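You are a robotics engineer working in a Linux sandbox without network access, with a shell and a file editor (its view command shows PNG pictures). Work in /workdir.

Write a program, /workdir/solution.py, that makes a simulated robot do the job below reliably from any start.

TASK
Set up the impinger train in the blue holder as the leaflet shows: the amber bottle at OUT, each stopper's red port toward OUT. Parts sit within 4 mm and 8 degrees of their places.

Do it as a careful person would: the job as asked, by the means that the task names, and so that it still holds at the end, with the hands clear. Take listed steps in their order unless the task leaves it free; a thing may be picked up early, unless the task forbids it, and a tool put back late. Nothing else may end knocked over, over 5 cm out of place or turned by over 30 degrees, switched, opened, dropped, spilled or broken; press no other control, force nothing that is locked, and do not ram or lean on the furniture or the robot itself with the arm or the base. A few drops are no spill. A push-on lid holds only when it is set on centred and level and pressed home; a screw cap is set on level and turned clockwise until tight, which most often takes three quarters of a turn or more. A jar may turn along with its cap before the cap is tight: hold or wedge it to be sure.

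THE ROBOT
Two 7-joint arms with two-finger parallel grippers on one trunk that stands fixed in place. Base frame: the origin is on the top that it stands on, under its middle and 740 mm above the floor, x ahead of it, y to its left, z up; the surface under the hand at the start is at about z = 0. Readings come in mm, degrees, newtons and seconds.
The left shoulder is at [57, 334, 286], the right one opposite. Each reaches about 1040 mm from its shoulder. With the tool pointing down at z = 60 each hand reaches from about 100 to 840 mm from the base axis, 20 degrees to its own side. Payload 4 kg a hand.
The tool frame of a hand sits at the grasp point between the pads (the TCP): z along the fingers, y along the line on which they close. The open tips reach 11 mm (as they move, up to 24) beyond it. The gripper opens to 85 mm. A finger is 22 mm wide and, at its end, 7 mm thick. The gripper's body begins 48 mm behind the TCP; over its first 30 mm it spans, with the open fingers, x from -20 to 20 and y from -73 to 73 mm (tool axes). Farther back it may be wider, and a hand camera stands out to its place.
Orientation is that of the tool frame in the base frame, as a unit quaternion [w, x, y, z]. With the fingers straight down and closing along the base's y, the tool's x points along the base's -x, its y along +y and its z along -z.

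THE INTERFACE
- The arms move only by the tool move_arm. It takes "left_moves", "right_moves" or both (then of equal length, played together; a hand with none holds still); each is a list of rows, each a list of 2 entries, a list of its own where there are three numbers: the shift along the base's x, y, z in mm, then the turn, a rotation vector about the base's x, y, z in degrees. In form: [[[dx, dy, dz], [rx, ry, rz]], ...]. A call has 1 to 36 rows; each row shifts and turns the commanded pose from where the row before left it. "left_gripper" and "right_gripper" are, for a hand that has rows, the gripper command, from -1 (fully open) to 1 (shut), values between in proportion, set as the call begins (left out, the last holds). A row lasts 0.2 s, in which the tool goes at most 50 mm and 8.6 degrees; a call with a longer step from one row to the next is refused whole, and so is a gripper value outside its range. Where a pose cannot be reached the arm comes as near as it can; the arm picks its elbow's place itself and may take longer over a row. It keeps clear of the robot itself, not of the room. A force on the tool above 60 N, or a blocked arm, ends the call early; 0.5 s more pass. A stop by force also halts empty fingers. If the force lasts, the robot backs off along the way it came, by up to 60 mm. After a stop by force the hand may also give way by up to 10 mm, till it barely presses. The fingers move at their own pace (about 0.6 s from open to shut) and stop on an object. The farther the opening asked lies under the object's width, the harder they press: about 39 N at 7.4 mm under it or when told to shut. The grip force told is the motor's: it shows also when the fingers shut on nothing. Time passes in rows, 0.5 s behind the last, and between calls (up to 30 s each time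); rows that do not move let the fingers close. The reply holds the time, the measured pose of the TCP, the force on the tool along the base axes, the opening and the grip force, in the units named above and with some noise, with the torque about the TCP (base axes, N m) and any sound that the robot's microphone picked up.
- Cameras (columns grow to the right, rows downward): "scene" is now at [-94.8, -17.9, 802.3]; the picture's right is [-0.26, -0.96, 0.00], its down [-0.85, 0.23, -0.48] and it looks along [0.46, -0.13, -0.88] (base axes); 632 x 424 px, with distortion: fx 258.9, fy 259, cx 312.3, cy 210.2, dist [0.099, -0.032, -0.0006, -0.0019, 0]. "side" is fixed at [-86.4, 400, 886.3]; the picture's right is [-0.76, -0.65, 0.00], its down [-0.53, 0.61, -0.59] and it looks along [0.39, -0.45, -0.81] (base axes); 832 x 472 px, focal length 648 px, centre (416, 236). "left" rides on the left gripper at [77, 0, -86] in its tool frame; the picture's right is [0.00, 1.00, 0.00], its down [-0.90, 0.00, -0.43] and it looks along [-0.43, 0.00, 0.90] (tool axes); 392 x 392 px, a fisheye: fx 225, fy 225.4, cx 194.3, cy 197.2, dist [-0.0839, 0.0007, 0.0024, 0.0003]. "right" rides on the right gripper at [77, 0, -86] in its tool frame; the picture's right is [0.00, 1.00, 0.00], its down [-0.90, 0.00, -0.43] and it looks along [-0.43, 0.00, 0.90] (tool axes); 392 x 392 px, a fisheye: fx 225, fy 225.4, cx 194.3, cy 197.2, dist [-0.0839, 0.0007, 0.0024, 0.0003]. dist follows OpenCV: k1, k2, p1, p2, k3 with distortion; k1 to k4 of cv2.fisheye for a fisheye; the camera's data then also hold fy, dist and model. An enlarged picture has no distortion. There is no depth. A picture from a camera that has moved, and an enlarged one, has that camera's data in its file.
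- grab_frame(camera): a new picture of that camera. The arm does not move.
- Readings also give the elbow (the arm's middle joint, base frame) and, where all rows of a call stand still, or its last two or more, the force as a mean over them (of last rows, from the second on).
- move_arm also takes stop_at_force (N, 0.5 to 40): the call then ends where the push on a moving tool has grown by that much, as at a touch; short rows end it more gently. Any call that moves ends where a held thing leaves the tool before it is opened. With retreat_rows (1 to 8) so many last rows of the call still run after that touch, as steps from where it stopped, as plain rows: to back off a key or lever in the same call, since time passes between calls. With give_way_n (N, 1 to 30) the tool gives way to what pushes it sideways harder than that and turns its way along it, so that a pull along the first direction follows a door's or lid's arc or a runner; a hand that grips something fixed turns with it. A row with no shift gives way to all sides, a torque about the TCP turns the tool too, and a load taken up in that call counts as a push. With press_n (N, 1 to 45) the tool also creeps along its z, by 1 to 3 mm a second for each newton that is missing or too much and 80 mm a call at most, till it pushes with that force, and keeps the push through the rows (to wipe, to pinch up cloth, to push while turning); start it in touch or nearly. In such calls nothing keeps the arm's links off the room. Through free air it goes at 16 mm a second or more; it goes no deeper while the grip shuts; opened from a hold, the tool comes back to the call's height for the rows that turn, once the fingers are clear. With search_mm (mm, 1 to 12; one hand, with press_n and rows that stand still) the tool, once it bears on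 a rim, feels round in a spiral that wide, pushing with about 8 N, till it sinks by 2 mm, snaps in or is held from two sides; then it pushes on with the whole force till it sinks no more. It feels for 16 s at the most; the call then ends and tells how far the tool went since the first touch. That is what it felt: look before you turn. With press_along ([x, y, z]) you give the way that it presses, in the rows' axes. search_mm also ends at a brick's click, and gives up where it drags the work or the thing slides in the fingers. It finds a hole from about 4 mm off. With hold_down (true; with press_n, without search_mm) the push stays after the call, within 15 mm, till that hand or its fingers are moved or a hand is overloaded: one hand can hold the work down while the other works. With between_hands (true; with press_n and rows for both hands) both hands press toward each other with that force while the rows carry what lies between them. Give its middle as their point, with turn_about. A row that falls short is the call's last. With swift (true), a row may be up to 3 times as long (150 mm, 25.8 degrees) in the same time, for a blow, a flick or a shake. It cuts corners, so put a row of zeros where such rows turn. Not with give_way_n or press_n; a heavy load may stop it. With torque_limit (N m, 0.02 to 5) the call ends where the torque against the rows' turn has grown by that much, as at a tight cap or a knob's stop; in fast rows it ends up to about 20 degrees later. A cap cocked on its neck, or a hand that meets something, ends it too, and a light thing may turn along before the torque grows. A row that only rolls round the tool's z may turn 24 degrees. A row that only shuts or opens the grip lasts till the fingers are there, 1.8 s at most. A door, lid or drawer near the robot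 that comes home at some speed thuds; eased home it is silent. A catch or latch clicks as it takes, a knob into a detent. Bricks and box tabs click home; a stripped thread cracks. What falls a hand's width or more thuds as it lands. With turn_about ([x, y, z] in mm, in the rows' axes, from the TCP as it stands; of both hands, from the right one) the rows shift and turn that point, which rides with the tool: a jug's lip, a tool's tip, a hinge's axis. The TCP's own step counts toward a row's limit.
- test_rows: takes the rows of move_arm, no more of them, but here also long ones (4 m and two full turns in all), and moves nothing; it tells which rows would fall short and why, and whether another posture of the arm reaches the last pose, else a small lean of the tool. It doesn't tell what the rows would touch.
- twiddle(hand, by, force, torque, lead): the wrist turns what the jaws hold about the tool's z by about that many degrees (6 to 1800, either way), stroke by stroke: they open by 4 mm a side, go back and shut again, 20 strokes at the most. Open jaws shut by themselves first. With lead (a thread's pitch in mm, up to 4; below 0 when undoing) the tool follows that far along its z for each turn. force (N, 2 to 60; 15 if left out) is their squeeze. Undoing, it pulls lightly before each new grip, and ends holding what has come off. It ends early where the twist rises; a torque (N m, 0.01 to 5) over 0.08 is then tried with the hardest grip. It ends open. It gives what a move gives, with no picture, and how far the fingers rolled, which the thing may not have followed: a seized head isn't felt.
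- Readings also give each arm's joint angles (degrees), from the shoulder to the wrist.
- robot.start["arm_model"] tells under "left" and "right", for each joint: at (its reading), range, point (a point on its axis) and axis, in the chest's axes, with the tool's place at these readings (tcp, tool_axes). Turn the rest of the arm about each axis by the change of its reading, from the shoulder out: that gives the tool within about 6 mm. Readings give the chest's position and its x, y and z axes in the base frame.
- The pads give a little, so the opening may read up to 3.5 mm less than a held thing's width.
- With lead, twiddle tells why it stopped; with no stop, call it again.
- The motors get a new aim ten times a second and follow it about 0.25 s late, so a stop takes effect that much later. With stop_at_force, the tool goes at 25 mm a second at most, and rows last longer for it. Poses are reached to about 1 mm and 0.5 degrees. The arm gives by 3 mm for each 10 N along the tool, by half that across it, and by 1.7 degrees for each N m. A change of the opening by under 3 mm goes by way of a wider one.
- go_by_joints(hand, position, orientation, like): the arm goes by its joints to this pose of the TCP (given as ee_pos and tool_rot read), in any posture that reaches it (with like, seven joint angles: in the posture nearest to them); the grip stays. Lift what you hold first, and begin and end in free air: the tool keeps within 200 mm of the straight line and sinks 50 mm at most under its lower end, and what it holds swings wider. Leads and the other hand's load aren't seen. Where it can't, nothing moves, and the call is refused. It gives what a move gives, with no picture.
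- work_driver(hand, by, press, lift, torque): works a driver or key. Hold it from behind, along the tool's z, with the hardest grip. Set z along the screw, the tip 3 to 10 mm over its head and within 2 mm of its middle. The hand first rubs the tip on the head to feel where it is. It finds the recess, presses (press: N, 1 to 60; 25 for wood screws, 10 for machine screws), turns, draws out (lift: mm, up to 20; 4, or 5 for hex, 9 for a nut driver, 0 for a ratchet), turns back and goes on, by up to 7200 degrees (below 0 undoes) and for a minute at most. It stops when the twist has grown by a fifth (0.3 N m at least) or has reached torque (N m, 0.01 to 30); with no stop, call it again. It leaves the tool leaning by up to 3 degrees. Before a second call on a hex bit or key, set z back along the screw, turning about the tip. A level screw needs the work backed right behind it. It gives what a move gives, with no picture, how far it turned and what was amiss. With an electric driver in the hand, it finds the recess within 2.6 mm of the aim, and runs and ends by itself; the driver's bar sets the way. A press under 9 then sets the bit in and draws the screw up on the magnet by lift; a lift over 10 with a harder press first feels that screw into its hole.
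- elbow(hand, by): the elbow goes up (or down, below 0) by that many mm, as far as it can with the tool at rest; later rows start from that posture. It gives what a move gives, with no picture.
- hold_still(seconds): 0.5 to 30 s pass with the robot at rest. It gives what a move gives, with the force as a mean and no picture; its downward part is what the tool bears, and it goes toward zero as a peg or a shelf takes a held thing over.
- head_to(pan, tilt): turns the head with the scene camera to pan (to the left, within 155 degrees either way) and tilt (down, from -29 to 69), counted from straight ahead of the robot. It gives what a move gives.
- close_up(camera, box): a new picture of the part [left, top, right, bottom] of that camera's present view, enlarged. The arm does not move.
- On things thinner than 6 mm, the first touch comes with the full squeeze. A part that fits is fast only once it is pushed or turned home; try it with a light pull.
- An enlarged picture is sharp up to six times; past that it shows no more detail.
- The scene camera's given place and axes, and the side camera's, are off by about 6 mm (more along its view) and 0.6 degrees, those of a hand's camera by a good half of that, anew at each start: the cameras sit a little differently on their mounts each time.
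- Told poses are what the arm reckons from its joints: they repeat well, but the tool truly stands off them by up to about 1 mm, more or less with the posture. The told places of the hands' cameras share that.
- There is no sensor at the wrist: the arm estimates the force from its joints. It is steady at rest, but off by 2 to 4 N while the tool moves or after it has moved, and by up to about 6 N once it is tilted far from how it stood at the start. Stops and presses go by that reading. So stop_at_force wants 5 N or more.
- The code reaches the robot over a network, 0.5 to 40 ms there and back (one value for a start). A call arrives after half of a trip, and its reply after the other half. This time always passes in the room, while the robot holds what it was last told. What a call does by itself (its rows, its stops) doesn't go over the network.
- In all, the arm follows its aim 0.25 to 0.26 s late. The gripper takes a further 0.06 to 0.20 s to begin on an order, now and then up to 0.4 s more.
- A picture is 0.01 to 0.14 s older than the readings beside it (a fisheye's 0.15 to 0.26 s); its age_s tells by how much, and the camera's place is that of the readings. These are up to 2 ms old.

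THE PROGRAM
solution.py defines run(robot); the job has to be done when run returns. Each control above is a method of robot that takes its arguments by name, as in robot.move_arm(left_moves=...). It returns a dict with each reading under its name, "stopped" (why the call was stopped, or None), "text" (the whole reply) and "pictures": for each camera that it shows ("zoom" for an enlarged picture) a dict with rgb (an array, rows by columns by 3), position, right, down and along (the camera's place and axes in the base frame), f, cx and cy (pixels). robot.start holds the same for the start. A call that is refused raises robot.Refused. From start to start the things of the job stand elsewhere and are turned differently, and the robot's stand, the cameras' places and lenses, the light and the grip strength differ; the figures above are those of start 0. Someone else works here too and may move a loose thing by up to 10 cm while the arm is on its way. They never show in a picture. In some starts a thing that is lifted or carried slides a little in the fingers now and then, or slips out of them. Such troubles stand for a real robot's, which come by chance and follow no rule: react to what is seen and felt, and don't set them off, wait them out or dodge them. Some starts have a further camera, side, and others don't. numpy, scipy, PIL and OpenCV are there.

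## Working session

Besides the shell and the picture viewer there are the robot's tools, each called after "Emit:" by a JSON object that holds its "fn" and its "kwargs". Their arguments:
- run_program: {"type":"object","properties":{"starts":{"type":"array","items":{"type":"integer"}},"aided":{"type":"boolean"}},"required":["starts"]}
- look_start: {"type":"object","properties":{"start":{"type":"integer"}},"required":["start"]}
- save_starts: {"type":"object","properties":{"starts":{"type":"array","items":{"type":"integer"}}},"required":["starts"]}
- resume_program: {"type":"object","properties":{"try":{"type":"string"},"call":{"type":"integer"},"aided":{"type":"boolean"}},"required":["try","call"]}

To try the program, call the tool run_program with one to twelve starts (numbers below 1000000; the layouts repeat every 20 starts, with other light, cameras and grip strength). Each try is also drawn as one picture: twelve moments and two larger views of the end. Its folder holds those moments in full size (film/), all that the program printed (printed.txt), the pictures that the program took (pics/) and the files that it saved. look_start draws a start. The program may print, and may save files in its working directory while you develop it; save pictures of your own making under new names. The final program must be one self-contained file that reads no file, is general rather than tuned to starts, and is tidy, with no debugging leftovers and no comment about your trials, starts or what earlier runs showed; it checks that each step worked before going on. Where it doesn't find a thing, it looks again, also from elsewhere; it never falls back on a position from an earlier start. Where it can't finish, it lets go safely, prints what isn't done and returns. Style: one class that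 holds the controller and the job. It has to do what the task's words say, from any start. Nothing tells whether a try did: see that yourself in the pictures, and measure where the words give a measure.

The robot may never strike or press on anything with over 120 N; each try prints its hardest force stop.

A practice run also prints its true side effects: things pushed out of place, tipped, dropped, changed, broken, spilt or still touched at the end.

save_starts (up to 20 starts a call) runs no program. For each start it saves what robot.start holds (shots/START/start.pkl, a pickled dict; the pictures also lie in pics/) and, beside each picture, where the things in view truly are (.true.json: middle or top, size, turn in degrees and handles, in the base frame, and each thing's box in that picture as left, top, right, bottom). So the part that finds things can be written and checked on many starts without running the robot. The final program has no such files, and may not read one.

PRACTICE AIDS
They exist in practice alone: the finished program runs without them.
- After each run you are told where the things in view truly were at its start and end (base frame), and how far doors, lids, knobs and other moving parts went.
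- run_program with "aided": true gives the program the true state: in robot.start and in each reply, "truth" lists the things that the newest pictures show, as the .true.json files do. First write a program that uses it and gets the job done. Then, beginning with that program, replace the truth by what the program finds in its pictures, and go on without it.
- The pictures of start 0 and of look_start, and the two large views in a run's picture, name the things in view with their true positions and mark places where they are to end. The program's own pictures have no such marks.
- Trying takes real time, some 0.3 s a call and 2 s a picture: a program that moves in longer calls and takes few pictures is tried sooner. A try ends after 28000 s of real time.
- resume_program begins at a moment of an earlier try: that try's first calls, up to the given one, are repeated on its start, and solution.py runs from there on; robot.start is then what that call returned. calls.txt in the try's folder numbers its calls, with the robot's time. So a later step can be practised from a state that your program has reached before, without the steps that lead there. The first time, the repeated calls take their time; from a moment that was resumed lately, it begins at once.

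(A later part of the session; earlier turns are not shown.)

View /workdir/tmp/a.png

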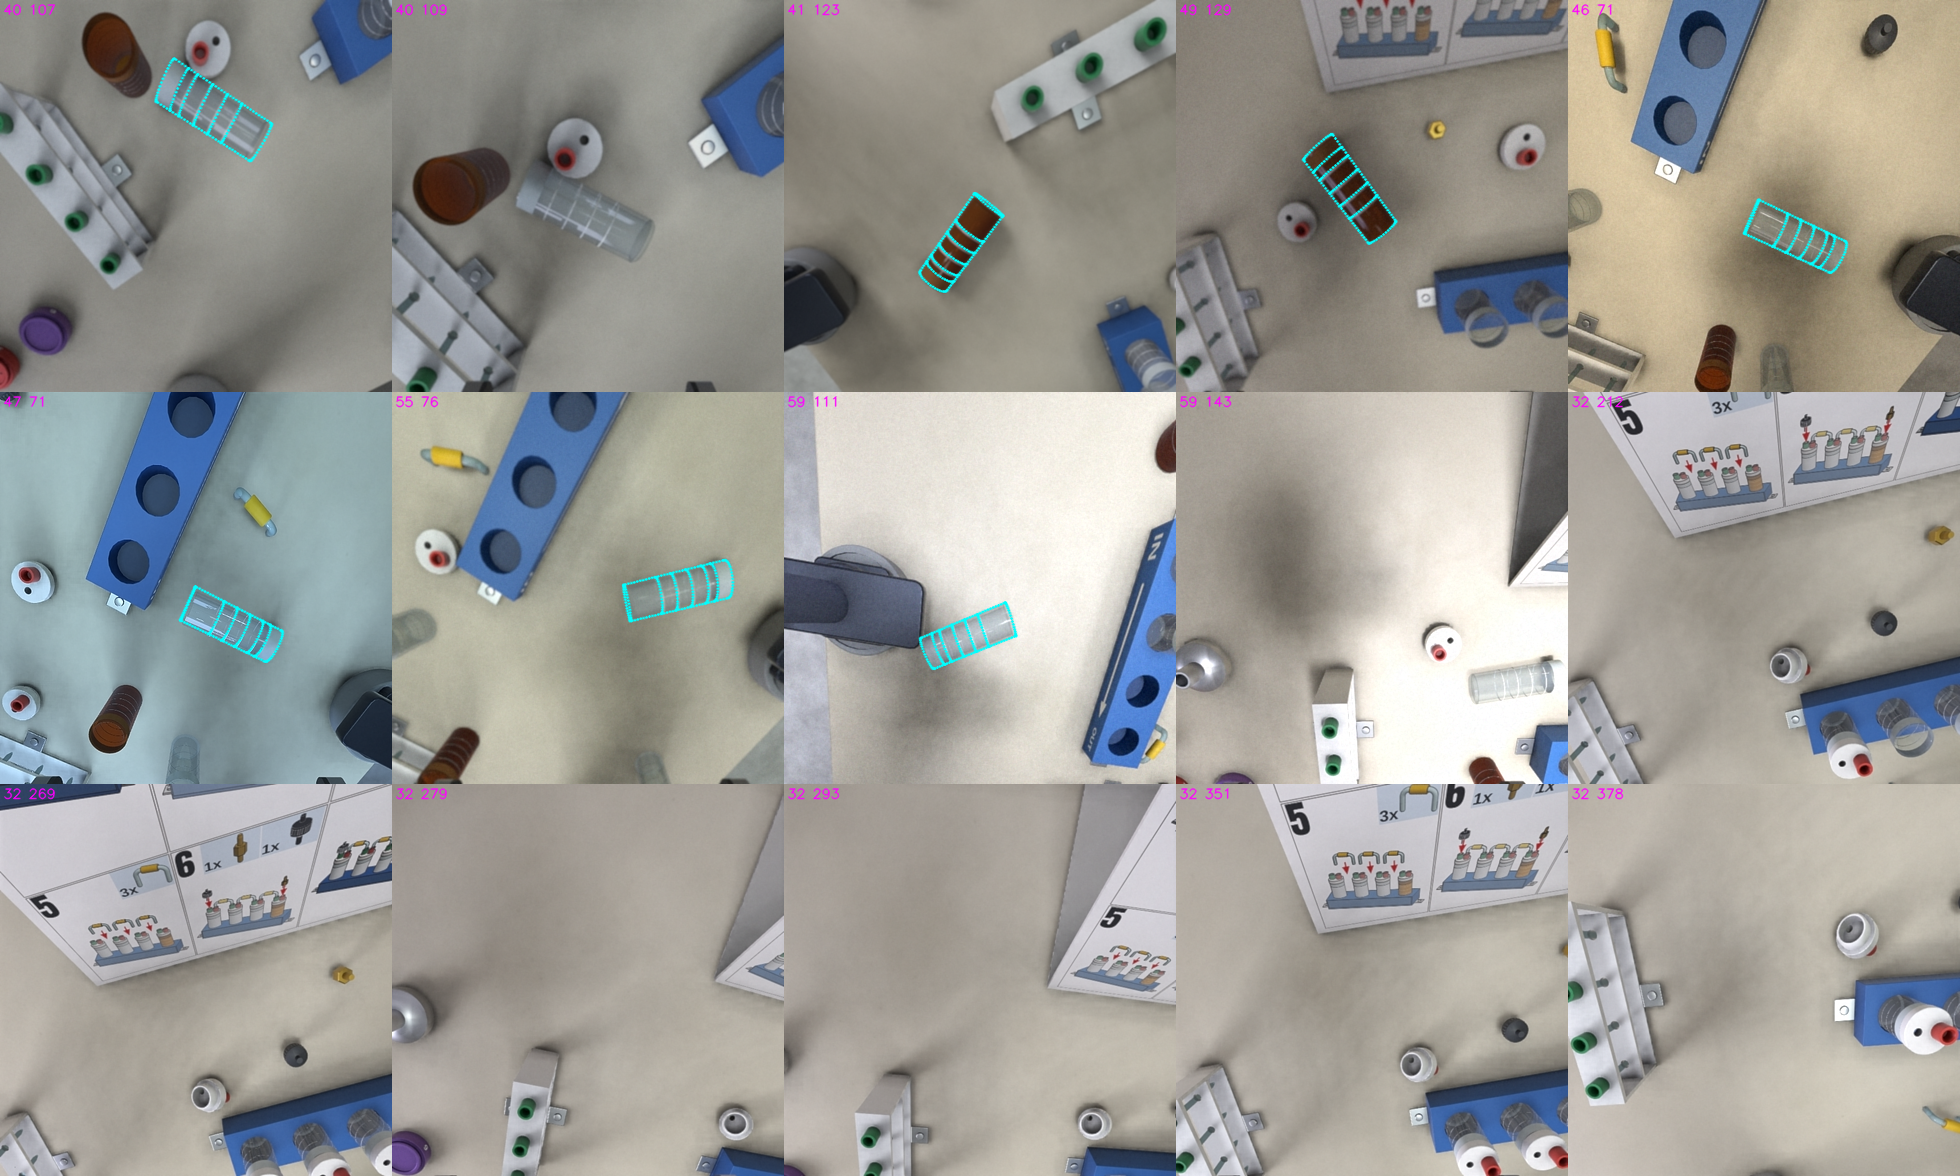

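```bash
cd /workdir && ls && wc -l src/* && awk 'length > 120 {print FILENAME": "FNR}' src/* && cat tools/build.sh && cat src/a_geometry.py
```

```text
pics
runs
shots
solution.py
src
src_v1
src_v2
src_v3
src_v4
src_v5
start0
tmp
tools
  178 src/a_geometry.py
  233 src/b_vision.py
  120 src/c_find.py
  160 src/d_arm.py
   85 src/d_station.py
  823 src/e_job.py
 1599 total
#!/bin/bash
cd /workdir
cat src/*.py > solution.py
if [ "$1" != final ]; then cat tools/devwrap.py >> solution.py; fi
if [ -n "$2" ]; then cat "$2" >> solution.py; fi
python3 -c "import solution" && wc -l solution.py
"""Builds the impinger train in the blue holder.

Lengths are in mm, angles in degrees; a pose is a 4 x 4 matrix. Every part is found by fitting
its outline to the hand cameras' pictures, and is put in by feel.
"""
from contextlib import suppress
from functools import lru_cache
from types import SimpleNamespace

import cv2
import numpy as np
from scipy import ndimage
from scipy.spatial.transform import Rotation

X, Y, Z = np.eye(3)
HANDS = {"left": 1, "right": -1}


# ---------------------------------------------------------------- poses

def shift(x=0.0, y=0.0, z=0.0):
    pose = np.eye(4)
    pose[:3, 3] = x, y, z
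    return pose


def turn(vector):
    pose = np.eye(4)
    pose[:3, :3] = cv2.Rodrigues(np.radians(np.asarray(vector, float)))[0]
    return pose


def turn_of(pose):
    return Rotation.from_matrix(pose[:3, :3]).as_rotvec(degrees=True)


def placed(pose, point):
    """The pose's orientation at another point."""
    moved = pose.copy()
    moved[:3, 3] = point
    return moved


def rigid(axes, point):
    """The pose at a point whose axes come nearest to these columns."""
    left, _, right = np.linalg.svd(axes)
    pose = shift(*point)
    pose[:3, :3] = left @ right
    return pose


def inverse(pose):
    return np.linalg.inv(pose)


def between(start, end, share):
    point = (1 - share) * start[:3, 3] + share * end[:3, 3]
    return rigid((turn(share * turn_of(end @ inverse(start))) @ start)[:3, :3], point)


def apart(a, b):
    """How far two poses differ, a degree counting as 2 mm."""
    return max(length((a - b)[:3, 3]), 2 * length(turn_of(a @ inverse(b))))


def apply(pose, points):
    return np.asarray(points, float) @ pose[:3, :3].T + pose[:3, 3]


def length(vectors):
    return np.linalg.norm(vectors, axis=-1)


def unit(vectors):
    return vectors / (length(vectors)[..., None] + 1e-12)


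def bearing(vector):
    return np.degrees(np.arctan2(vector[..., 1], vector[..., 0]))


def angle_between(a, b):
    return np.degrees(np.arccos(np.clip(unit(a) @ unit(b), -1, 1)))


def wrap(angle):
    return (angle + 180) % 360 - 180


def grid(*axes):
    return np.stack(np.meshgrid(*axes, indexing="ij"), -1)


# ---------------------------------------------------------------- shapes

def solid(start, end, radius, end_radius=None, rims=(True, True), corners=0):
    """A cone, cylinder or prism; rims says which of its ends show as an edge."""
    start, end = np.array(start, float), np.array(end, float)
    axis = unit(end - start)
    u = X if abs(axis[2]) > 0.999 else Y
    return SimpleNamespace(start=start, axes=np.array([u, np.cross(axis, u), axis]), long=length(end - start),
                           radii=(radius, radius if end_radius is None else end_radius), rims=rims, corners=corners)


def lathe(profile, x=0.0):
    """The solids of an upright turned profile of (height, radius)."""
    return [solid((x, 0, z0), (x, 0, z1), r0, r1, rims=(i == 0 or profile[i - 1][0] == z0, True))
            for i, ((z0, r0), (z1, r1)) in enumerate(zip(profile, profile[1:])) if z1 > z0]


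def ring(centre, radius):
    angles = np.linspace(0, 2 * np.pi, 49)
    return np.asarray(centre) + radius * (np.outer(np.cos(angles), X) + np.outer(np.sin(angles), Y))


def shape(solids=(), lines=(), details=(), clear=False):
    """What a camera can see of a thing: solids, and further edges as chains of points.

    The details are edges that show only from close by, but also through all solids except the first.
    """
    lines = [np.array(line, float) for line in lines]
    for s in solids:
        angles = np.linspace(0, 2 * np.pi, (s.corners or 48) + 1)
        spokes = np.outer(np.cos(angles), s.axes[0]) + np.outer(np.sin(angles), s.axes[1])
        s.ends = [s.start + along * s.axes[2] + r * spokes for along, r in zip((0, s.long), s.radii)]
        lines += [end for end, shown in zip(s.ends, s.rims) if shown]
        lines += [np.array(pair) for pair in zip(*s.ends)][:s.corners]
    return SimpleNamespace(solids=solids, lines=lines, details=details, opaque=() if clear else solids, samples={})


def bend_shape():
    solids, arc = [solid((-12, 0, 34), (12, 0, 34), 6.1)], np.radians([0, 22.5, 45, 67.5, 90])
    for side in (-1, 1):
        spine = [(side * 22.5, 0, 1.5)] + [(side * (11.5 + 11 * np.cos(a)), 0, 23 + 11 * np.sin(a)) for a in arc]
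        solids += lathe(STEM[:2], side * 22.5)
        solids += [solid(a, b, 3.5, rims=(False, False)) for a, b in zip(spine, spine[1:])]
    return shape(solids, details=[ring((side * 22.5, 0, 14), 3.5) for side in (-1, 1)])


def rests(form, tipped, period=360, spins=(0,)):
    """The poses in which a part rests on the table when it is tipped by this turn."""
    poses = [turn(yaw * Z) @ turn(tipped) @ turn(spin * Z) for yaw in range(0, period, 15) for spin in spins]
    corners = np.vstack([end for s in form.solids for end in s.ends])
    return [shift(z=-apply(pose, corners)[:, 2].min()) @ pose for pose in poses]


def kind(name, colour, form, width, tips, period, lying):
    """A kind of part. Its first solid has the colour; the fingers hold it over this width with their tips
    at this height. It looks the same after a turn by period, and lying lists how it may lie."""
    mark = form.solids[0].start + form.solids[0].long / 2 * form.solids[0].axes[2]
    return SimpleNamespace(name=name, colour=colour, form=form, mark=mark, width=width, tips=tips, period=period,
                           rests=[rests(form, 0 * Z, period)] + [rests(form, *way) for way in lying])


PITCH, PORT, PLUG, HOLDER_TOP, FLOOR = 62, 8.5, 12, 43, 6
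STEM = [(0, 2.5), (1.5, 3.5), (14, 3.5)]
BOTTLE, BAND, MOUTH = lathe([(0, 18), (100, 18)]), ring((0, 0, 86), 18), ring((0, 0, 100), 15.5)
BOTTLE_SIDE = shape(BOTTLE, [BAND] + [ring((0, 0, z), 18) for z in (32, 47, 62, 77)])
CORK = lathe([(24, 7), (40, 7)], PORT) + lathe([(0, 13.5), (1.5, 15), (12, 15), (12, 19), (23.4, 19)])
TUBE_HEAD = shape(lathe([(100, 7), (116, 7)]), [ring((0, 0, 116), 5.1)])
TUBE_SHAPE = shape(TUBE_HEAD.solids + lathe([(0, 1.2), (4, 3), (100, 3)]), [ring((0, 0, 116), 5.1)])
STOPPER_SHAPE = shape(CORK, [ring((PORT, 0, 40), 5.1), ring((-PORT, 0, 24), 3.4)])
FITTED_SHAPE = shape(CORK + lathe([(24, 7), (40, 7)], -PORT), [ring((x, 0, 40), 5.1) for x in (-PORT, PORT)])
FILTER_SHAPE = shape(lathe([(20, 11.4), (34.1, 11.4), (37.1, 3), (46, 3)]) + lathe(STEM + [(20, 11.4)]))
BARB_SHAPE = shape([solid((0, 0, 14), (0, 0, 29), 8.08, corners=6)] + lathe(STEM)
                   + lathe([(29, 3.4), (41, 3.4), (45.5, 2.4)]))

CLEAR = kind("clear bottle", None, shape(BOTTLE, [BAND], [MOUTH], clear=True), 36, 64, 15, [(90 * Y, 360)])
AMBER = kind("amber bottle", "amber", shape(BOTTLE, [], [BAND, MOUTH]), 36, 64, 15, [(90 * Y, 360)])
STOPPER = kind("stopper", "red", STOPPER_SHAPE, 38, 12, 360,
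               [(tip * Y, 360, range(0, 360, 45)) for tip in (90, 69)] + [(-142 * Y, 360)])
FITTED = kind("stopper with its dip tube", "red", FITTED_SHAPE, 38, 13, 360, [])
TUBE = kind("dip tube", "green", TUBE_SHAPE, 14, 102, 15, [(87.6 * Y, 360)])
BEND = kind("glass bend", "yellow", bend_shape(), 12, 23, 180, [(85.5 * X, 360)])
FILTER = kind("inlet filter", "black", FILTER_SHAPE, 22.5, 17, 15, [(90 * Y, 360)])
BARB = kind("hose barb", "yellow", BARB_SHAPE, 16, 15.5, 60, [(90 * Y, 360, (15,))])
KINDS = (CLEAR, AMBER, STOPPER, TUBE, BEND, FILTER, BARB)
TUBE.rests[0] = [shift(z=6)]
```

```bash
cd /workdir && cat src/b_vision.py
```

```text
# ---------------------------------------------------------------- pictures

# Each colour's hue, how far the hue may stray, and its least saturation.
HUES = {"red": (357, 14, 0.33), "yellow": (44, 13, 0.5), "amber": (19, 19, 0.42), "green": (140, 35, 0.3),
        "blue": (217, 16, 0.36), "purple": (280, 30, 0.25)}


def picture(rgb, pose, focal, centre):
    return SimpleNamespace(rgb=rgb, pose=pose, eye=pose[:3, 3], focal=focal, centre=np.array(centre, float), maps={})


def camera_pose(data):
    return rigid(np.stack([data["right"], data["down"], data["along"]], 1), data["position"])


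def shrunk(pic, factor):
    if factor >= 1:
        return pic
    rgb = cv2.resize(pic.rgb, None, fx=factor, fy=factor, interpolation=cv2.INTER_AREA)
    return picture(rgb, pic.pose, pic.focal * factor, (pic.centre + 0.5) * factor - 0.5)


def project(pic, points):
    seen = (points - pic.eye) @ pic.pose[:3, :3]
    return pic.focal * seen[..., :2] / np.maximum(seen[..., 2:], 1e-3) + pic.centre


def on_level(pic, pixel, height):
    """The point at this height that a pixel shows."""
    ray = pic.pose[:3, :3] @ np.append((pixel - pic.centre) / pic.focal, 1)
    return pic.eye + ray * (height - pic.eye[2]) / ray[2]


def scale_at(pic, point):
    """Pixels to the mm."""
    return pic.focal / max((point - pic.eye) @ pic.pose[:3, 2], 1)


def within(pic, pixels, border=2):
    return ((pixels >= border) & (pixels <= np.array(pic.rgb.shape[1::-1]) - 1 - border)).all(-1)


def sample(image, pixels):
    pixels = pixels.astype(np.float32)
    return cv2.remap(image, pixels[..., 0], pixels[..., 1], cv2.INTER_LINEAR, borderMode=cv2.BORDER_REPLICATE)


def tones(pic):
    if "tones" not in pic.maps:
        pic.maps["tones"] = np.sqrt(cv2.GaussianBlur(pic.rgb.astype(np.float32), (0, 0), 0.8) + 4)
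    return pic.maps["tones"]


def edge_field(pic, blur):
    """How surely an edge runs through each pixel, with its direction as a doubled angle."""
    if blur not in pic.maps:
        gx, gy = cv2.Sobel(tones(pic), -1, 1, 0) / 8, cv2.Sobel(tones(pic), -1, 0, 1) / 8
        power = (gx * gx + gy * gy).sum(2)
        field = np.dstack([(gx * gx - gy * gy).sum(2), (2 * gx * gy).sum(2)]) / (power + 0.12 ** 2)[..., None]
        pic.maps[blur] = cv2.GaussianBlur(field, (0, 0), blur)
    return pic.maps[blur]


def doubled(normals):
    return np.stack([normals[:, 0] ** 2 - normals[:, 1] ** 2, 2 * normals[:, 0] * normals[:, 1]], 1)


def tint(pic, colour):
    """The pixels that have one of the parts' colours."""
    if colour not in pic.maps:
        hue, saturation, value = cv2.split(cv2.cvtColor(pic.rgb.astype(np.float32) / 255, cv2.COLOR_RGB2HSV))
        if colour == "black":
            scale = scale_at(pic, on_level(pic, np.array(value.shape[::-1]) / 2, 25))
            ground = cv2.medianBlur(pic.rgb.max(2), 2 * round(np.clip(40 * scale, 10, 120)) + 1) / 255
            mask = (value < 0.66 * ground) & (saturation < 0.35)
        else:
            middle, spread, least = HUES[colour]
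            mask = (abs(wrap(hue - middle)) < spread) & (saturation > least) & (value > 0.06)
        if colour == "yellow":
            mask |= (abs(hue - 52) < 12) & (saturation > 0.26) & (value > 0.94)  # brass glints
        pic.maps[colour] = mask
    return pic.maps[colour]


# ---------------------------------------------------------------- fitting outlines

def hidden(solids, points, eye):
    """Which points have a solid between them and the eye."""
    ahead = points[:, None] + unit(eye - points)[:, None] * np.geomspace(0.7, 110, 22)[:, None]
    covered = np.zeros(len(points), bool)
    for s in solids:
        local = (ahead - s.start) @ s.axes.T
        share = local[..., 2] / s.long
        radius = (s.radii[0] + share * (s.radii[1] - s.radii[0])) * (0.87 if s.corners else 1) - 0.15
        covered |= ((abs(share - 0.5) < 0.498) & (local[..., 0] ** 2 + local[..., 1] ** 2 < radius ** 2)).any(1)
    return covered


def spread_along(lines, step):
    points, tangents = [np.zeros((0, 3))], [np.zeros((0, 3))]
    for line in lines:
        run = np.append(0, np.cumsum(length(np.diff(line, axis=0))))
        count = max(1, round(run[-1] / step))
        at = (np.arange(count) + 0.5) * run[-1] / count
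        piece = np.searchsorted(run, at) - 1
        tangents.append(unit(line[piece + 1] - line[piece]))
        points.append(line[piece] + tangents[-1] * (at - run[piece])[:, None])
    return np.vstack(points), np.vstack(tangents)


def flanks(solids, eye):
    """The lines along which round solids turn away from the eye."""
    for s in solids:
        x, y, z = s.axes @ (eye - s.start)
        radius = s.radii[0] + z / s.long * (s.radii[1] - s.radii[0])
        if not s.corners and abs(radius) < np.hypot(x, y):
            for side in (-1, 1):
                angle = np.arctan2(y, x) + side * np.arccos(radius / np.hypot(x, y))
                spoke = np.cos(angle) * s.axes[0] + np.sin(angle) * s.axes[1]
                yield np.array([s.start + s.radii[0] * spoke, s.start + s.long * s.axes[2] + s.radii[1] * spoke])


def outline(pic, form, pose, step, screen=None):
    """The edges that a thing at this pose shows, a step apart: points, pixels, pixel normals and weights."""
    eye = apply(inverse(pose), pic.eye)
    if step not in form.samples:
        form.samples[step] = spread_along(form.lines, step), spread_along(form.details if step < 1.5 else [], step)
    lines, details = form.samples[step]
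    points, tangents = map(np.vstack, zip(details, lines, spread_along(flanks(form.solids, eye), step)))
    shown = ~hidden(form.opaque, points, eye)
    shown[:len(details[0])] = ~hidden(form.opaque[:1], details[0], eye)
    points, tangents = apply(pose, points[shown]), tangents[shown] @ pose[:3, :3].T
    pixels = project(pic, points)
    shown = within(pic, pixels)
    if screen is not None:
        shown &= ~screen(points, pic.eye)
    points, tangents, pixels = points[shown], tangents[shown], pixels[shown]
    run = unit(project(pic, points + 0.1 * tangents) - pixels)
    weights = length(np.cross(tangents, unit(points - pic.eye)))
    return points, pixels, np.stack([run[:, 1], -run[:, 0]], 1), weights


def nearest_edges(pic, pixels, normals, reach):
    """How far along each normal the picture's edge lies, and how strong it is."""
    offsets = np.arange(-reach - 1, reach + 1.01, 0.25)
    across = pixels[:, None] + offsets[:, None] * normals[:, None]
    sideways = normals[:, None, ::-1] * [1, -1]
    profile = sum(sample(tones(pic), across + k * sideways) for k in (-1, 0, 1)) / 3
    slope = 4 * length(ndimage.gaussian_filter1d(profile, 2, axis=1, order=1, mode="nearest"))
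    before, here, after = slope[:, :-2], slope[:, 1:-1], slope[:, 2:]
    merit = np.sqrt(here) * ((here >= before) & (here > after)) * np.exp(-(offsets[1:-1] / reach) ** 2)
    best = np.arange(len(pixels)), merit.argmax(1)
    finer = 0.5 * (before - after)[best] / np.minimum((before - 2 * here + after)[best], -1e-9)
    return offsets[1:-1][best[1]] + 0.25 * np.clip(finer, -1, 1), here[best] * (merit[best] > 0)


def align(views, pose, frame, freedom, reaches=(5, 3, 2, 1.5), step=1.0, screen=None):
    """Moves a thing until its outline lies on the edges in the views, given as (picture, shape).

    freedom holds how far it may likely be off: three shifts and three turns about the frame's axes.
    """
    prior = 1 / np.maximum(freedom, 1e-4) ** 2
    change = np.zeros(6)
    moved = pose
    for reach in reaches:
        rows, gaps, trust = [np.zeros((0, 6))], [[]], [[]]
        for pic, form in views:
            points, pixels, normals, weights = outline(pic, form, moved, step, screen)
            if len(points):
                gap, strength = nearest_edges(pic, pixels, normals, reach)
                pull = np.stack([((project(pic, points + 0.01 * axis) - pixels) * normals).sum(1) * 100
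                                 for axis in frame[:3, :3].T], 1)
                arms = apply(inverse(frame), points) - change[:3]
                rows.append(np.hstack([pull, np.radians(np.cross(arms, pull))]))
                gaps.append(gap)
                trust.append(weights * strength ** 2 / (strength ** 2 + 0.15 ** 2))
        rows, gaps, trust = np.vstack(rows), np.concatenate(gaps), np.concatenate(trust)
        delta = np.zeros(6)
        for width in (reach, reach / 2, reach / 3, reach / 3):
            weights = trust / (1 + ((gaps - rows @ delta) / width) ** 2) ** 2
            delta = np.linalg.solve(rows.T @ (weights[:, None] * rows) + np.diag(prior),
                                    rows.T @ (weights * gaps) - prior * change)
        change += delta
        moved = frame @ placed(turn(change[3:]), change[:3]) @ inverse(frame) @ pose
    return rigid(moved[:3, :3], moved[:3, 3])


def agreement(pic, form, pose, step=1.0, screen=None):
    """The share of a thing's outline that the picture bears out, 0 to 1."""
    _, pixels, normals, weights = outline(pic, form, pose, step, screen)
    if len(pixels) < 8:
        return 0.0
    gap, strength = nearest_edges(pic, pixels, normals, 2)
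    field = unit(sample(edge_field(pic, 0.6), (pixels + gap[:, None] * normals)[None])[0])
    along = np.clip((field * doubled(normals)).sum(1), 0, 1) ** 2
    merit = along * np.exp(-0.5 * gap ** 2) * strength ** 2 / (strength ** 2 + 0.08 ** 2)
    return float(weights @ merit / weights.sum())


def best_shift(views, pose, shifts, step, screen=None, blur=1.0):
    """The pose, moved by that one of the shifts which lays its outline best on the edges, with its merit."""
    merit, total = np.zeros(len(shifts)), 1e-6
    for pic, form in views:
        points, _, normals, weights = outline(pic, form, pose, step, screen)
        if len(points) >= 8:
            field = sample(edge_field(pic, blur), project(pic, points + shifts[:, None]))
            merit += field.reshape(len(shifts), -1) @ (doubled(normals) * weights[:, None]).ravel()
            total += weights.sum()
    return merit.max() / total, shift(*shifts[merit.argmax()]) @ pose


def shifts_within(reach, step):
    """A grid of shifts within a reach along x, y and z."""
    counts = np.ceil(np.divide(reach, step)).astype(int)
    return grid(*[np.arange(-n, n + 1) for n in counts]).reshape(-1, 3) * np.asarray(step, float)


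def locate(pic, form, guesses, frame, reach, freedom, screen):
    """Finds a thing in a close picture near one of the guessed poses; gives its pose and a score.

    The frame rides on the thing, which may be off by a reach along its axes.
    """
    coarse = shrunk(pic, 2.2 / scale_at(pic, (guesses[0] @ frame)[:3, 3]))
    shifts = shifts_within(reach, 0.6)
    tries = [best_shift([(coarse, form)], pose, shifts @ (pose @ frame)[:3, :3].T, 1.2, screen) for pose in guesses]
    fits = []
    for _, pose in sorted(tries, key=lambda attempt: -attempt[0])[:5]:
        pose = align([(coarse, form)], pose, pose @ frame, freedom, (3, 2), 1.0, screen)
        pose = align([(pic, form)], pose, pose @ frame, np.multiply(freedom, 0.6), (4, 3, 2), 0.7, screen)
        fits.append((pose, agreement(coarse, form, pose, 1.0, screen)))
    return max(fits, key=lambda fit: fit[1])
```

```bash
cd /workdir && cat src/c_find.py
```

```text
# ---------------------------------------------------------------- finding loose parts

def colour_match(pic, what, pose):
    """How well the part's coloured piece fills a patch of its colour, up to 1."""
    if what.colour is None:
        mask = ~np.any([tint(pic, colour) for colour in ("amber", "red", "green", "purple")], 0)
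    else:
        mask = tint(pic, what.colour)
    body, piece = np.zeros((2, *mask.shape), np.uint8)
    for s in what.form.solids:
        hull = cv2.convexHull(project(pic, apply(pose, np.vstack(s.ends))).round().astype(np.int32))
        cv2.fillConvexPoly(body, hull, 1)
        if s is what.form.solids[0]:
            piece[:] = body
        elif what is STOPPER and apply(inverse(pose), pic.eye)[2] < 0:
            cv2.fillConvexPoly(piece, hull, 0)
    if not piece.any():
        return 0.0
    if what.colour is None:
        return 1 - 5 * (~mask[piece > 0]).mean()
    away = cv2.distanceTransform(1 - body, cv2.DIST_L2, 3) / scale_at(pic, pose[:3, 3])
    around = (away > 2) & (away < 7)
    return mask[piece > 0].mean() - 1.5 * mask[around].sum() / max(around.sum(), 1)


def seen_as(what, pose):
    """A tube that stands in its rack shows only its head; a lying bottle's graduation tells its ends apart."""
    if pose[2, 2] > 0.9:
        return TUBE_HEAD if what is TUBE else what.form
    return BOTTLE_SIDE if what is CLEAR or what is AMBER else what.form


def in_full(pic, what, pose):
    corners = np.vstack([end[::6] for s in seen_as(what, pose).solids for end in s.ends])
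    return within(pic, project(pic, apply(pose, corners)), -3).all()


def resting_fit(pic, what, pose, step, screen, reaches=(3, 2, 1.5)):
    """Fits a part that rests on the table."""
    standing = pose[2, 2] > 0.99
    centre = apply(pose, what.mark)
    freedom = [5, 5, 0, 0, 0, 0 if standing and what.period == 15 else 10]
    pose = align([(pic, seen_as(what, pose))], pose, shift(*centre), freedom, reaches, step, screen)
    if what is STOPPER and not standing:
        pose = align([(pic, what.form)], pose, pose, [0, 0, 0, 0, 0, 20], reaches, step, screen)
    return pose


def match(pic, what, pixel, reach, ways, screen):
    """The resting pose in which a part explains the picture best near a pixel, and its score."""
    best = SimpleNamespace(kind=what, pose=None, score=0.0)
    for poses in ways:
        tries = []
        for pose in poses:
            mark = apply(pose, what.mark)
            point = on_level(pic, pixel, mark[2])
            shifts = shifts_within((reach, reach, 0), 1.3) / scale_at(pic, point)
            tries.append(best_shift([(pic, seen_as(what, pose))], shift(*(point - mark)) @ pose, shifts, 2.5))
        for merit, pose in sorted(tries, key=lambda t: -t[0])[:2]:
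            if merit > 0.2:
                pose = resting_fit(pic, what, pose, 1.5, screen)
                score = agreement(pic, seen_as(what, pose), pose, 1.5, screen)
                score *= np.clip(colour_match(pic, what, pose) / 0.55, 0, 1)
                if score > best.score:
                    best.pose, best.score = pose, score
        if best.score > 0.68:
            break
    return best


def seeds(pic, what):
    """Pixels at which a part of this kind may be, each with how far off it may be."""
    if what.colour is None:
        busy = cv2.blur(length(edge_field(pic, 1.0)), (41, 41))
        pixels = grid(*[np.arange(14, size, 28) for size in busy.shape[::-1]]).reshape(-1, 2)
        return [(pixel, 15) for pixel in pixels if busy[pixel[1], pixel[0]] > 0.06]
    mask = tint(pic, what.colour).astype(np.uint8)
    mask = cv2.morphologyEx(mask, cv2.MORPH_CLOSE, np.ones((3, 3)))
    mask = cv2.morphologyEx(mask, cv2.MORPH_OPEN, np.ones((3, 3)))
    piece = what.form.solids[0]
    if what.colour == "black":  # it runs into shadows, so the thickest spots count instead of the middles
        radius = piece.radii[0] * scale_at(pic, on_level(pic, np.array(mask.shape[::-1]) / 2, what.mark[2]))
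        depth = cv2.GaussianBlur(cv2.distanceTransform(np.pad(mask, 1), cv2.DIST_L2, 5)[1:-1, 1:-1], (0, 0), 1.5)
        peaks = (depth == ndimage.maximum_filter(depth, 2 * round(radius) + 1)) & (abs(depth / radius - 1) < 0.6)
        return [(pixel, round(0.5 * radius) + 2) for pixel in np.argwhere(peaks)[:30, ::-1].astype(float)]
    _, _, stats, centres = cv2.connectedComponentsWithStats(mask)
    found = []
    for area, centre in zip(stats[1:, cv2.CC_STAT_AREA], centres[1:]):
        scale = scale_at(pic, on_level(pic, centre, what.mark[2]))
        if 0.6 * piece.radii[0] ** 2 < area / scale ** 2 < 8 * piece.radii[0] * (piece.radii[0] + piece.long):
            found.append((centre, round(0.3 * piece.long * scale) + 2))
    return found


def mark_of(part):
    return apply(part.pose, part.kind.mark)


def overlap(a, b):
    """Whether two finds claim the same room."""
    radii = sum(part.kind.form.solids[0].radii[0] for part in (a, b))
    return length((mark_of(a) - mark_of(b))[:2]) < max(radii, 16) - 2


def detect(pic, kinds, allowed, screen, fallen):
    """The parts of these kinds in a picture, at points that allowed accepts; lying clear bottles only with fallen."""
    finds = []
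    for what in kinds:
        ways = what.rests if what.colour or fallen else what.rests[:1]
        for pixel, reach in seeds(pic, what):
            if within(pic, pixel, 10) and allowed(on_level(pic, pixel, what.mark[2]), pic.eye):
                finds.append(match(pic, what, pixel, reach, ways, screen))
    parts = []
    for find in sorted(finds, key=lambda find: -find.score):
        shows = find.score > (0.3 if find.kind.colour else 0.44) and allowed(mark_of(find), pic.eye)
        if shows and not any(overlap(find, part) for part in parts):
            parts.append(find)
    return [part for part in parts if in_full(pic, part.kind, part.pose)]
```

```bash
cd /workdir && cat src/d_arm.py src/d_station.py
```

```text
# ---------------------------------------------------------------- arm and gripper

UPPER_ARM, FOREARM, HAND = 421, 314, 309
STEEPEST = 56
OPENING, RELEASE = 14, 8  # how much wider than a part the fingers open to take it and to let it go
OUTWARD = turn(180 * X)
CAMERA = shift(77, 0, -86) @ turn(-25.5 * Y) @ turn(90 * Z)


def shoulder(hand):
    return np.array([60.0, 330 * HANDS[hand], 286])


def posture(hand, poses):
    """The joint angles, with the elbow up, for tool poses, and how far they keep off the limits and the robot."""
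    x, z = poses[..., :3, 0], poses[..., :3, 2]
    wrist = poses[..., :3, 3] - HAND * z - shoulder(hand)
    span, out = length(wrist), unit(wrist * [1, 1, 0])
    across = np.cross(Z, out)

    def corner(a, b, opposite):
        return np.arccos(np.clip((a * a + b * b - opposite * opposite) / (2 * a * b), -1, 1))

    def about(axis, a, b):
        return np.arctan2((np.cross(a, b) * axis).sum(-1), (a * b).sum(-1))

    rise = np.arcsin(wrist[..., 2] / span) + corner(UPPER_ARM, span, FOREARM)
    fore = unit(wrist - UPPER_ARM * (np.cos(rise)[..., None] * out + np.sin(rise)[..., None] * Z))
    hinge = unit(np.cross(fore, z))
    upper = [about(Z, X, out), np.pi / 2 - rise, 0 * span, np.pi - corner(UPPER_ARM, FOREARM, span)]
    lower = [about(fore, across, hinge), about(hinge, fore, z), about(-z, np.cross(z, hinge), x)]
    angles = np.degrees(np.stack(upper + lower, -1))
    low, high = np.array([[-150, -60, -1e3, 14, -100, 8, -160], [150, 100, 1e3, 143, 100, 110, 160]])
    spine = poses[..., None, :3, 3] - z[..., None, :] * np.array([[75], [140], [220], [HAND]])
    columns = np.min([length((spine - column)[..., :2]) for column in (0, *map(shoulder, HANDS))], 0)
    room = (columns - np.where(spine[..., 2] > 170, 130, 116)).min(-1)
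    return angles, np.minimum(np.minimum(angles - low, high - angles).min(-1), room / 2)


def swing(hand, start, end, roll_now, inward):
    """Poses from start to end that go round the arm's base, drawn inward, and keep the wrist's roll in range."""
    def spelled(pose, roll_near):
        wrist = pose[:3, 3] - HAND * pose[:3, 2] - shoulder(hand)
        local = turn(-bearing(wrist) * Z) @ pose @ OUTWARD
        lean = unit(np.cross(Z, local[:3, 2])) * angle_between(Z, local[:3, 2])
        roll = roll_near + wrap(bearing((turn(-lean) @ local)[:3, 0]) - roll_near)
        return np.array([bearing(wrist), length(wrist[:2]), pose[2, 3], roll, *lean])

    poses = []
    ends = spelled(start, roll_now), spelled(end, posture(hand, end)[0][6])
    for angle, (way, radius, height, roll, *lean) in zip(np.linspace(0, np.pi, 25), np.linspace(*ends, 25)):
        radius -= np.clip(radius - 400, 0, inward * np.sin(angle))
        wrist = shift(*shoulder(hand)[:2]) @ turn(way * Z) @ shift(radius) @ turn(lean) @ turn(roll * Z)
        pose = wrist @ OUTWARD @ shift(z=HAND)
        pose[2, 3] = height
        poses.append(pose)
    return np.array(poses)


def rows_along(poses, pace):
    """Rows for move_arm that follow the poses at up to pace mm a row, gently at both ends."""
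    turns = [turn_of(b @ inverse(a)) for a, b in zip(poses, poses[1:])]
    costs = np.maximum(length(np.diff([pose[:3, 3] for pose in poses], axis=0)) / pace, length(np.array(turns)) / 8)
    run = np.append(0, np.cumsum(costs + 1e-6))
    count = 1
    while True:
        speeds = np.minimum(1, np.minimum(np.arange(count) + 1, count - np.arange(count)) / 2.5)
        if speeds.sum() >= run[-1]:
            break
        count += 1
    stops = [poses[0]]
    for at in np.cumsum(speeds) / speeds.sum() * run[-1]:
        i = int(np.clip(np.searchsorted(run, at) - 1, 0, len(turns) - 1))
        stops.append(between(poses[i], poses[i + 1], (at - run[i]) / (run[i + 1] - run[i])))
    return [[(b - a)[:3, 3].tolist(), turn_of(b @ inverse(a)).tolist()] for a, b in zip(stops, stops[1:])]


def fingertip(width):
    """How far the fingers reach beyond the TCP at this opening."""
    return np.sqrt(57.49 ** 2 - (width / 2 - 5.7) ** 2) - 33


def pad_edges(width):
    """The edges of the finger pads that the hand's own camera sees."""
    edges = np.array([[(11, 1.54, -35.5), (11, 1.54, -6)], [(11, 6.53, -35.5), (11, 6.53, -6)],
                      [(11, 2.5, -37.5), (11, 5.5, -37.5)], [(-11, 0, -33), (-11, 0, -6)], [(-5, 0, 0), (5, 0, 0)],
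                      [(9.5, 2.5, -1.32), (9.5, 5.5, -1.32)]]) + [0, width / 2, fingertip(width) + 0.1]
    return shape(lines=[*edges, *(edges * [1, -1, 1])])


@lru_cache(None)
def tool_balls(width):
    """The hand as balls: x, y, z and radius in the tool frame."""
    finger = [(x, 3.8, z, 3.9) for x in (-7, 0, 7) for z in (-4, -11, -18, -26, -34)]
    finger += [(0, 7.5, z, 7.5) for z in (-13, -22, -31)] + [(0, 19, -47, 13), (12, 7, -44, 8), (-12, 7, -44, 8)]
    half = np.vstack([np.array(finger) + [0, width / 2, fingertip(width), 0],
                      [(0, max(42, width / 2 + 12), -68, 21), (0, 22, -72, 20), (52, 22, -168, 31)]])
    body = [(0, 0, -100, 39), (82, 0, -98, 27), (50, 0, -112, 16)] + [(0, 0, -z, 48) for z in (140, 190, 245, 300)]
    return np.vstack([half, half * [1, -1, 1, 1], body])


def part_balls(what, pose):
    """A part as balls."""
    balls = []
    for s in what.form.solids:
        radius = max(s.radii)
        for along in np.linspace(0, s.long, 2 + int(s.long / 12)):
            balls.append((*apply(pose, s.start + along * s.axes[2]), radius))
    return np.array(balls)


def behind_fingers(tool, width, points, eye):
    """Which points the fingers or the palm hide from the eye."""
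    points, eye = apply(inverse(tool), points), apply(inverse(tool), eye)
    ahead = points[:, None] + unit(eye - points)[:, None] * np.geomspace(0.5, 500, 110)[:, None]
    x, y, z = abs(ahead[..., 0]), abs(ahead[..., 1]) - width / 2, ahead[..., 2] - fingertip(width)
    pad = (x < 11.3) & (y > -0.3) & (y < 7.8) & (z < 0.3) & (z > -38)
    link = (x < 8) & (y > 7) & (y < 15) & (z < -6) & (z > -44)
    knuckle = (x < 20) & (y > 0) & (y < 32) & (z < -36) & (z > -70)
    palm = (x < 38) & (y + width / 2 < 60) & (ahead[..., 2] < -62) & (ahead[..., 2] > -150)
    return (pad | link | knuckle | palm).any(1)


def grips(what):
    """How the fingers can hold a kind of part.

    Each grip has its height on the part, its turn, how far the tips reach past it, its width and its cost.
    """
    for lean in (0, 10, -10, 20, -20, 30, -30, 37, -37, 45, -45, 53, -53, 70, -70, 90, -90, 110, -110):
        tipped = turn((180 + lean) * Y)
        above_tips = 5 + np.cos(np.radians(lean)) + 6 * np.sin(np.radians(abs(lean)))
        if what is BEND:
            for way in (0, 180):
                yield 5 + above_tips, turn((way + 90) * Z) @ tipped, 6, 52, 100
                for roll in (0, 12, -12, 24, -24, 36, -36, 72, -72, 85, -85) * (abs(lean) < 60):
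                    yield 34, turn(roll * X) @ turn(way * Z) @ tipped, 11, 12, abs(roll) * 0.7
        else:
            sunk = {BARB.name: 5, TUBE.name: 1.5}.get(what.name, 0) * (abs(lean) > 40)
            for way in range(0, 360, 15):
                yield what.tips - sunk + above_tips, turn(way * Z) @ tipped, 6, what.width, 0


def lean_of(tools):
    return np.degrees(np.arccos(np.clip(-tools[..., 2, 2], -1, 1)))


def grasps(what, pose):
    """The ways to take a resting part: the tool's pose and the held point in its frame, the width and the cost."""
    ways = []
    for height, turned, beyond, width, cost in grips(what):
        tool = pose @ shift(z=height) @ turned @ shift(z=beyond - fingertip(width))
        balls = np.vstack([tool_balls(width), tool_balls(width + OPENING)])
        lift = 0.8 - (apply(tool, balls[:, :3])[:, 2] - balls[:, 3]).min()
        if lean_of(tool) < STEEPEST and lift < (1 if pose[2, 2] > 0.9 else 8):
            grasp = inverse(pose) @ shift(z=max(lift, 0)) @ tool
            cost += sum(lean + lean ** 2 / 90 for lean in (lean_of(tool), lean_of(grasp))) + 12 * max(lift, 0)
            ways.append(SimpleNamespace(grasp=grasp, point=height * Z, width=width, cost=cost))
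    return ways


# ---------------------------------------------------------------- the station

def flat(lines, pose):
    return shape(lines=[apply(pose, [(x, y, 0) for x, y in line]) for line in lines])


def rectangle(x0, x1, y0, y1):
    return [(x0, y0), (x1, y0), (x1, y1), (x0, y1), (x0, y0)]


def fixture(form, middle, half):
    """A thing that stays where it is, with the box that it fills."""
    return SimpleNamespace(form=form, middle=middle, half=np.array(half, float))


HOLES = [(i - 1.5) * PITCH for i in range(4)]
SHEET = shift(z=5) @ turn(60 * X)
HOLDER_LINES = [rectangle(-125, 125, -30, 30)] + [ring((x, 0, 0), 18.4)[:, :2] for x in HOLES]
LEAFLET_LINES = ([rectangle(-210, 210, 0, 297)] + [[(-202, y), (202, y)] for y in (137, 268)]
                 + [[(x, 8), (x, 268)] for x in (-101, 0, 101)])
HOLDER = fixture(flat(HOLDER_LINES, shift(z=HOLDER_TOP)), shift(z=HOLDER_TOP / 2), (125, 30, HOLDER_TOP / 2))
LEAFLET = fixture(flat(LEAFLET_LINES, SHEET), SHEET @ shift(0, 148, -120), (215, 155, 124))
PLATE = fixture(flat([rectangle(-37, 37, -95, 95)], shift(z=12)), shift(z=6), (38, 96, 7))
RACK = fixture(None, shift(z=53), (82, 17, 53))
WALL = fixture(None, shift(0, 720, 400), (2000, 300, 600))
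ROBOT = [s for hand in HANDS for s in (solid((*shoulder(hand)[:2], 0), (*shoulder(hand)[:2], 220), 48),
                                       solid((*shoulder(hand)[:2], 220), (*shoulder(hand)[:2], 340), 62))]
ROBOT += [solid((0, 0, 0), (0, 0, 115), 62), solid((-20, 0, 115), (-100, 0, 800), 45)]


def spot(pic, form, guess, reach, yaws, step):
    """The pose of a fixture within a reach of a guess, or None."""
    views = [(shrunk(pic, 1.5 / step / scale_at(pic, guess[:3, 3])), form)]
    shifts = shifts_within((reach, reach, 0), step)
    tries = [best_shift(views, guess @ turn(yaw * Z), shifts, 2.5 * step) for yaw in yaws]
    pose = max(tries, key=lambda attempt: attempt[0])[1]
    for shown in (views, [(pic, form)]):
        pose = align(shown, pose, pose, (5, 5, 0, 0, 0, 3), (3, 2, 2), 3)
    return pose if agreement(*views[0], pose, 3) > 0.42 else None


def holder_in(pic):
    """The holder's pose, x to the right as the camera sees it, or None."""
    _, labels, stats, _ = cv2.connectedComponentsWithStats(tint(pic, "blue").astype(np.uint8))
    for label in 1 + np.argsort(-stats[1:, cv2.CC_STAT_AREA])[:6]:
        pixels = np.argwhere(labels == label)[:, ::-1]
        points = np.array([on_level(pic, pixel, HOLDER_TOP)[:2] for pixel in pixels[::1 + len(pixels) // 2000]])
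        middle, sides, way = cv2.minAreaRect(points.astype(np.float32))
        if 215 < max(sides) < 300 and 45 < min(sides) < 110:
            pose = shift(*middle) @ turn((way + 90 * (sides[1] > sides[0])) * Z)
            pose = pose if apply(inverse(pose), pic.eye)[1] < 0 else pose @ turn(180 * Z)
            pose = spot(pic, HOLDER.form, pose, 24, range(-3, 4), 1.5)
            if pose is not None:
                return pose
    return None


def shows_arrow(pic, holder):
    """Whether the holder's near side bears the IN -> OUT arrow, which reads from left to right."""
    face = apply(holder, grid(np.arange(-60, 60.0), [-30], np.arange(10, 32, 0.5))[:, 0])
    red = sample(pic.rgb[..., 0], project(pic, face)).astype(float)
    return np.median(red.max(1) / (np.median(red, 1) + 4)) > 1.4


def train(holder):
    """The leaflet's steps in order. A slot's part goes depth mm into sockets, which are points on earlier parts."""
    def slot(what, depth, *sockets):
        slots.append(SimpleNamespace(number=len(slots), kind=what, depth=depth, sockets=sockets, part=None,
                                     done=False, tries=0, jams=0))
        return slots[-1]

    slots, base = [], SimpleNamespace(part=holder)
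    port, bore, head = (PORT, 0, 40), (-PORT, 0, 24), (-PORT, 0, 40)
    bottles = [slot(what, HOLDER_TOP - FLOOR, (base, (x, 0, HOLDER_TOP)))
               for what, x in zip((CLEAR, CLEAR, CLEAR, AMBER), HOLES)]
    stoppers = [slot(STOPPER, PLUG, (bottle, (0, 0, 100))) for bottle in bottles]
    for stopper in stoppers:
        slot(TUBE, 100, (stopper, bore))
    for first, second in zip(stoppers, stoppers[1:]):
        slot(BEND, PLUG, (first, port), (second, head))
    slot(FILTER, PLUG, (stoppers[0], head))
    slot(BARB, PLUG, (stoppers[-1], port))
    return slots
```

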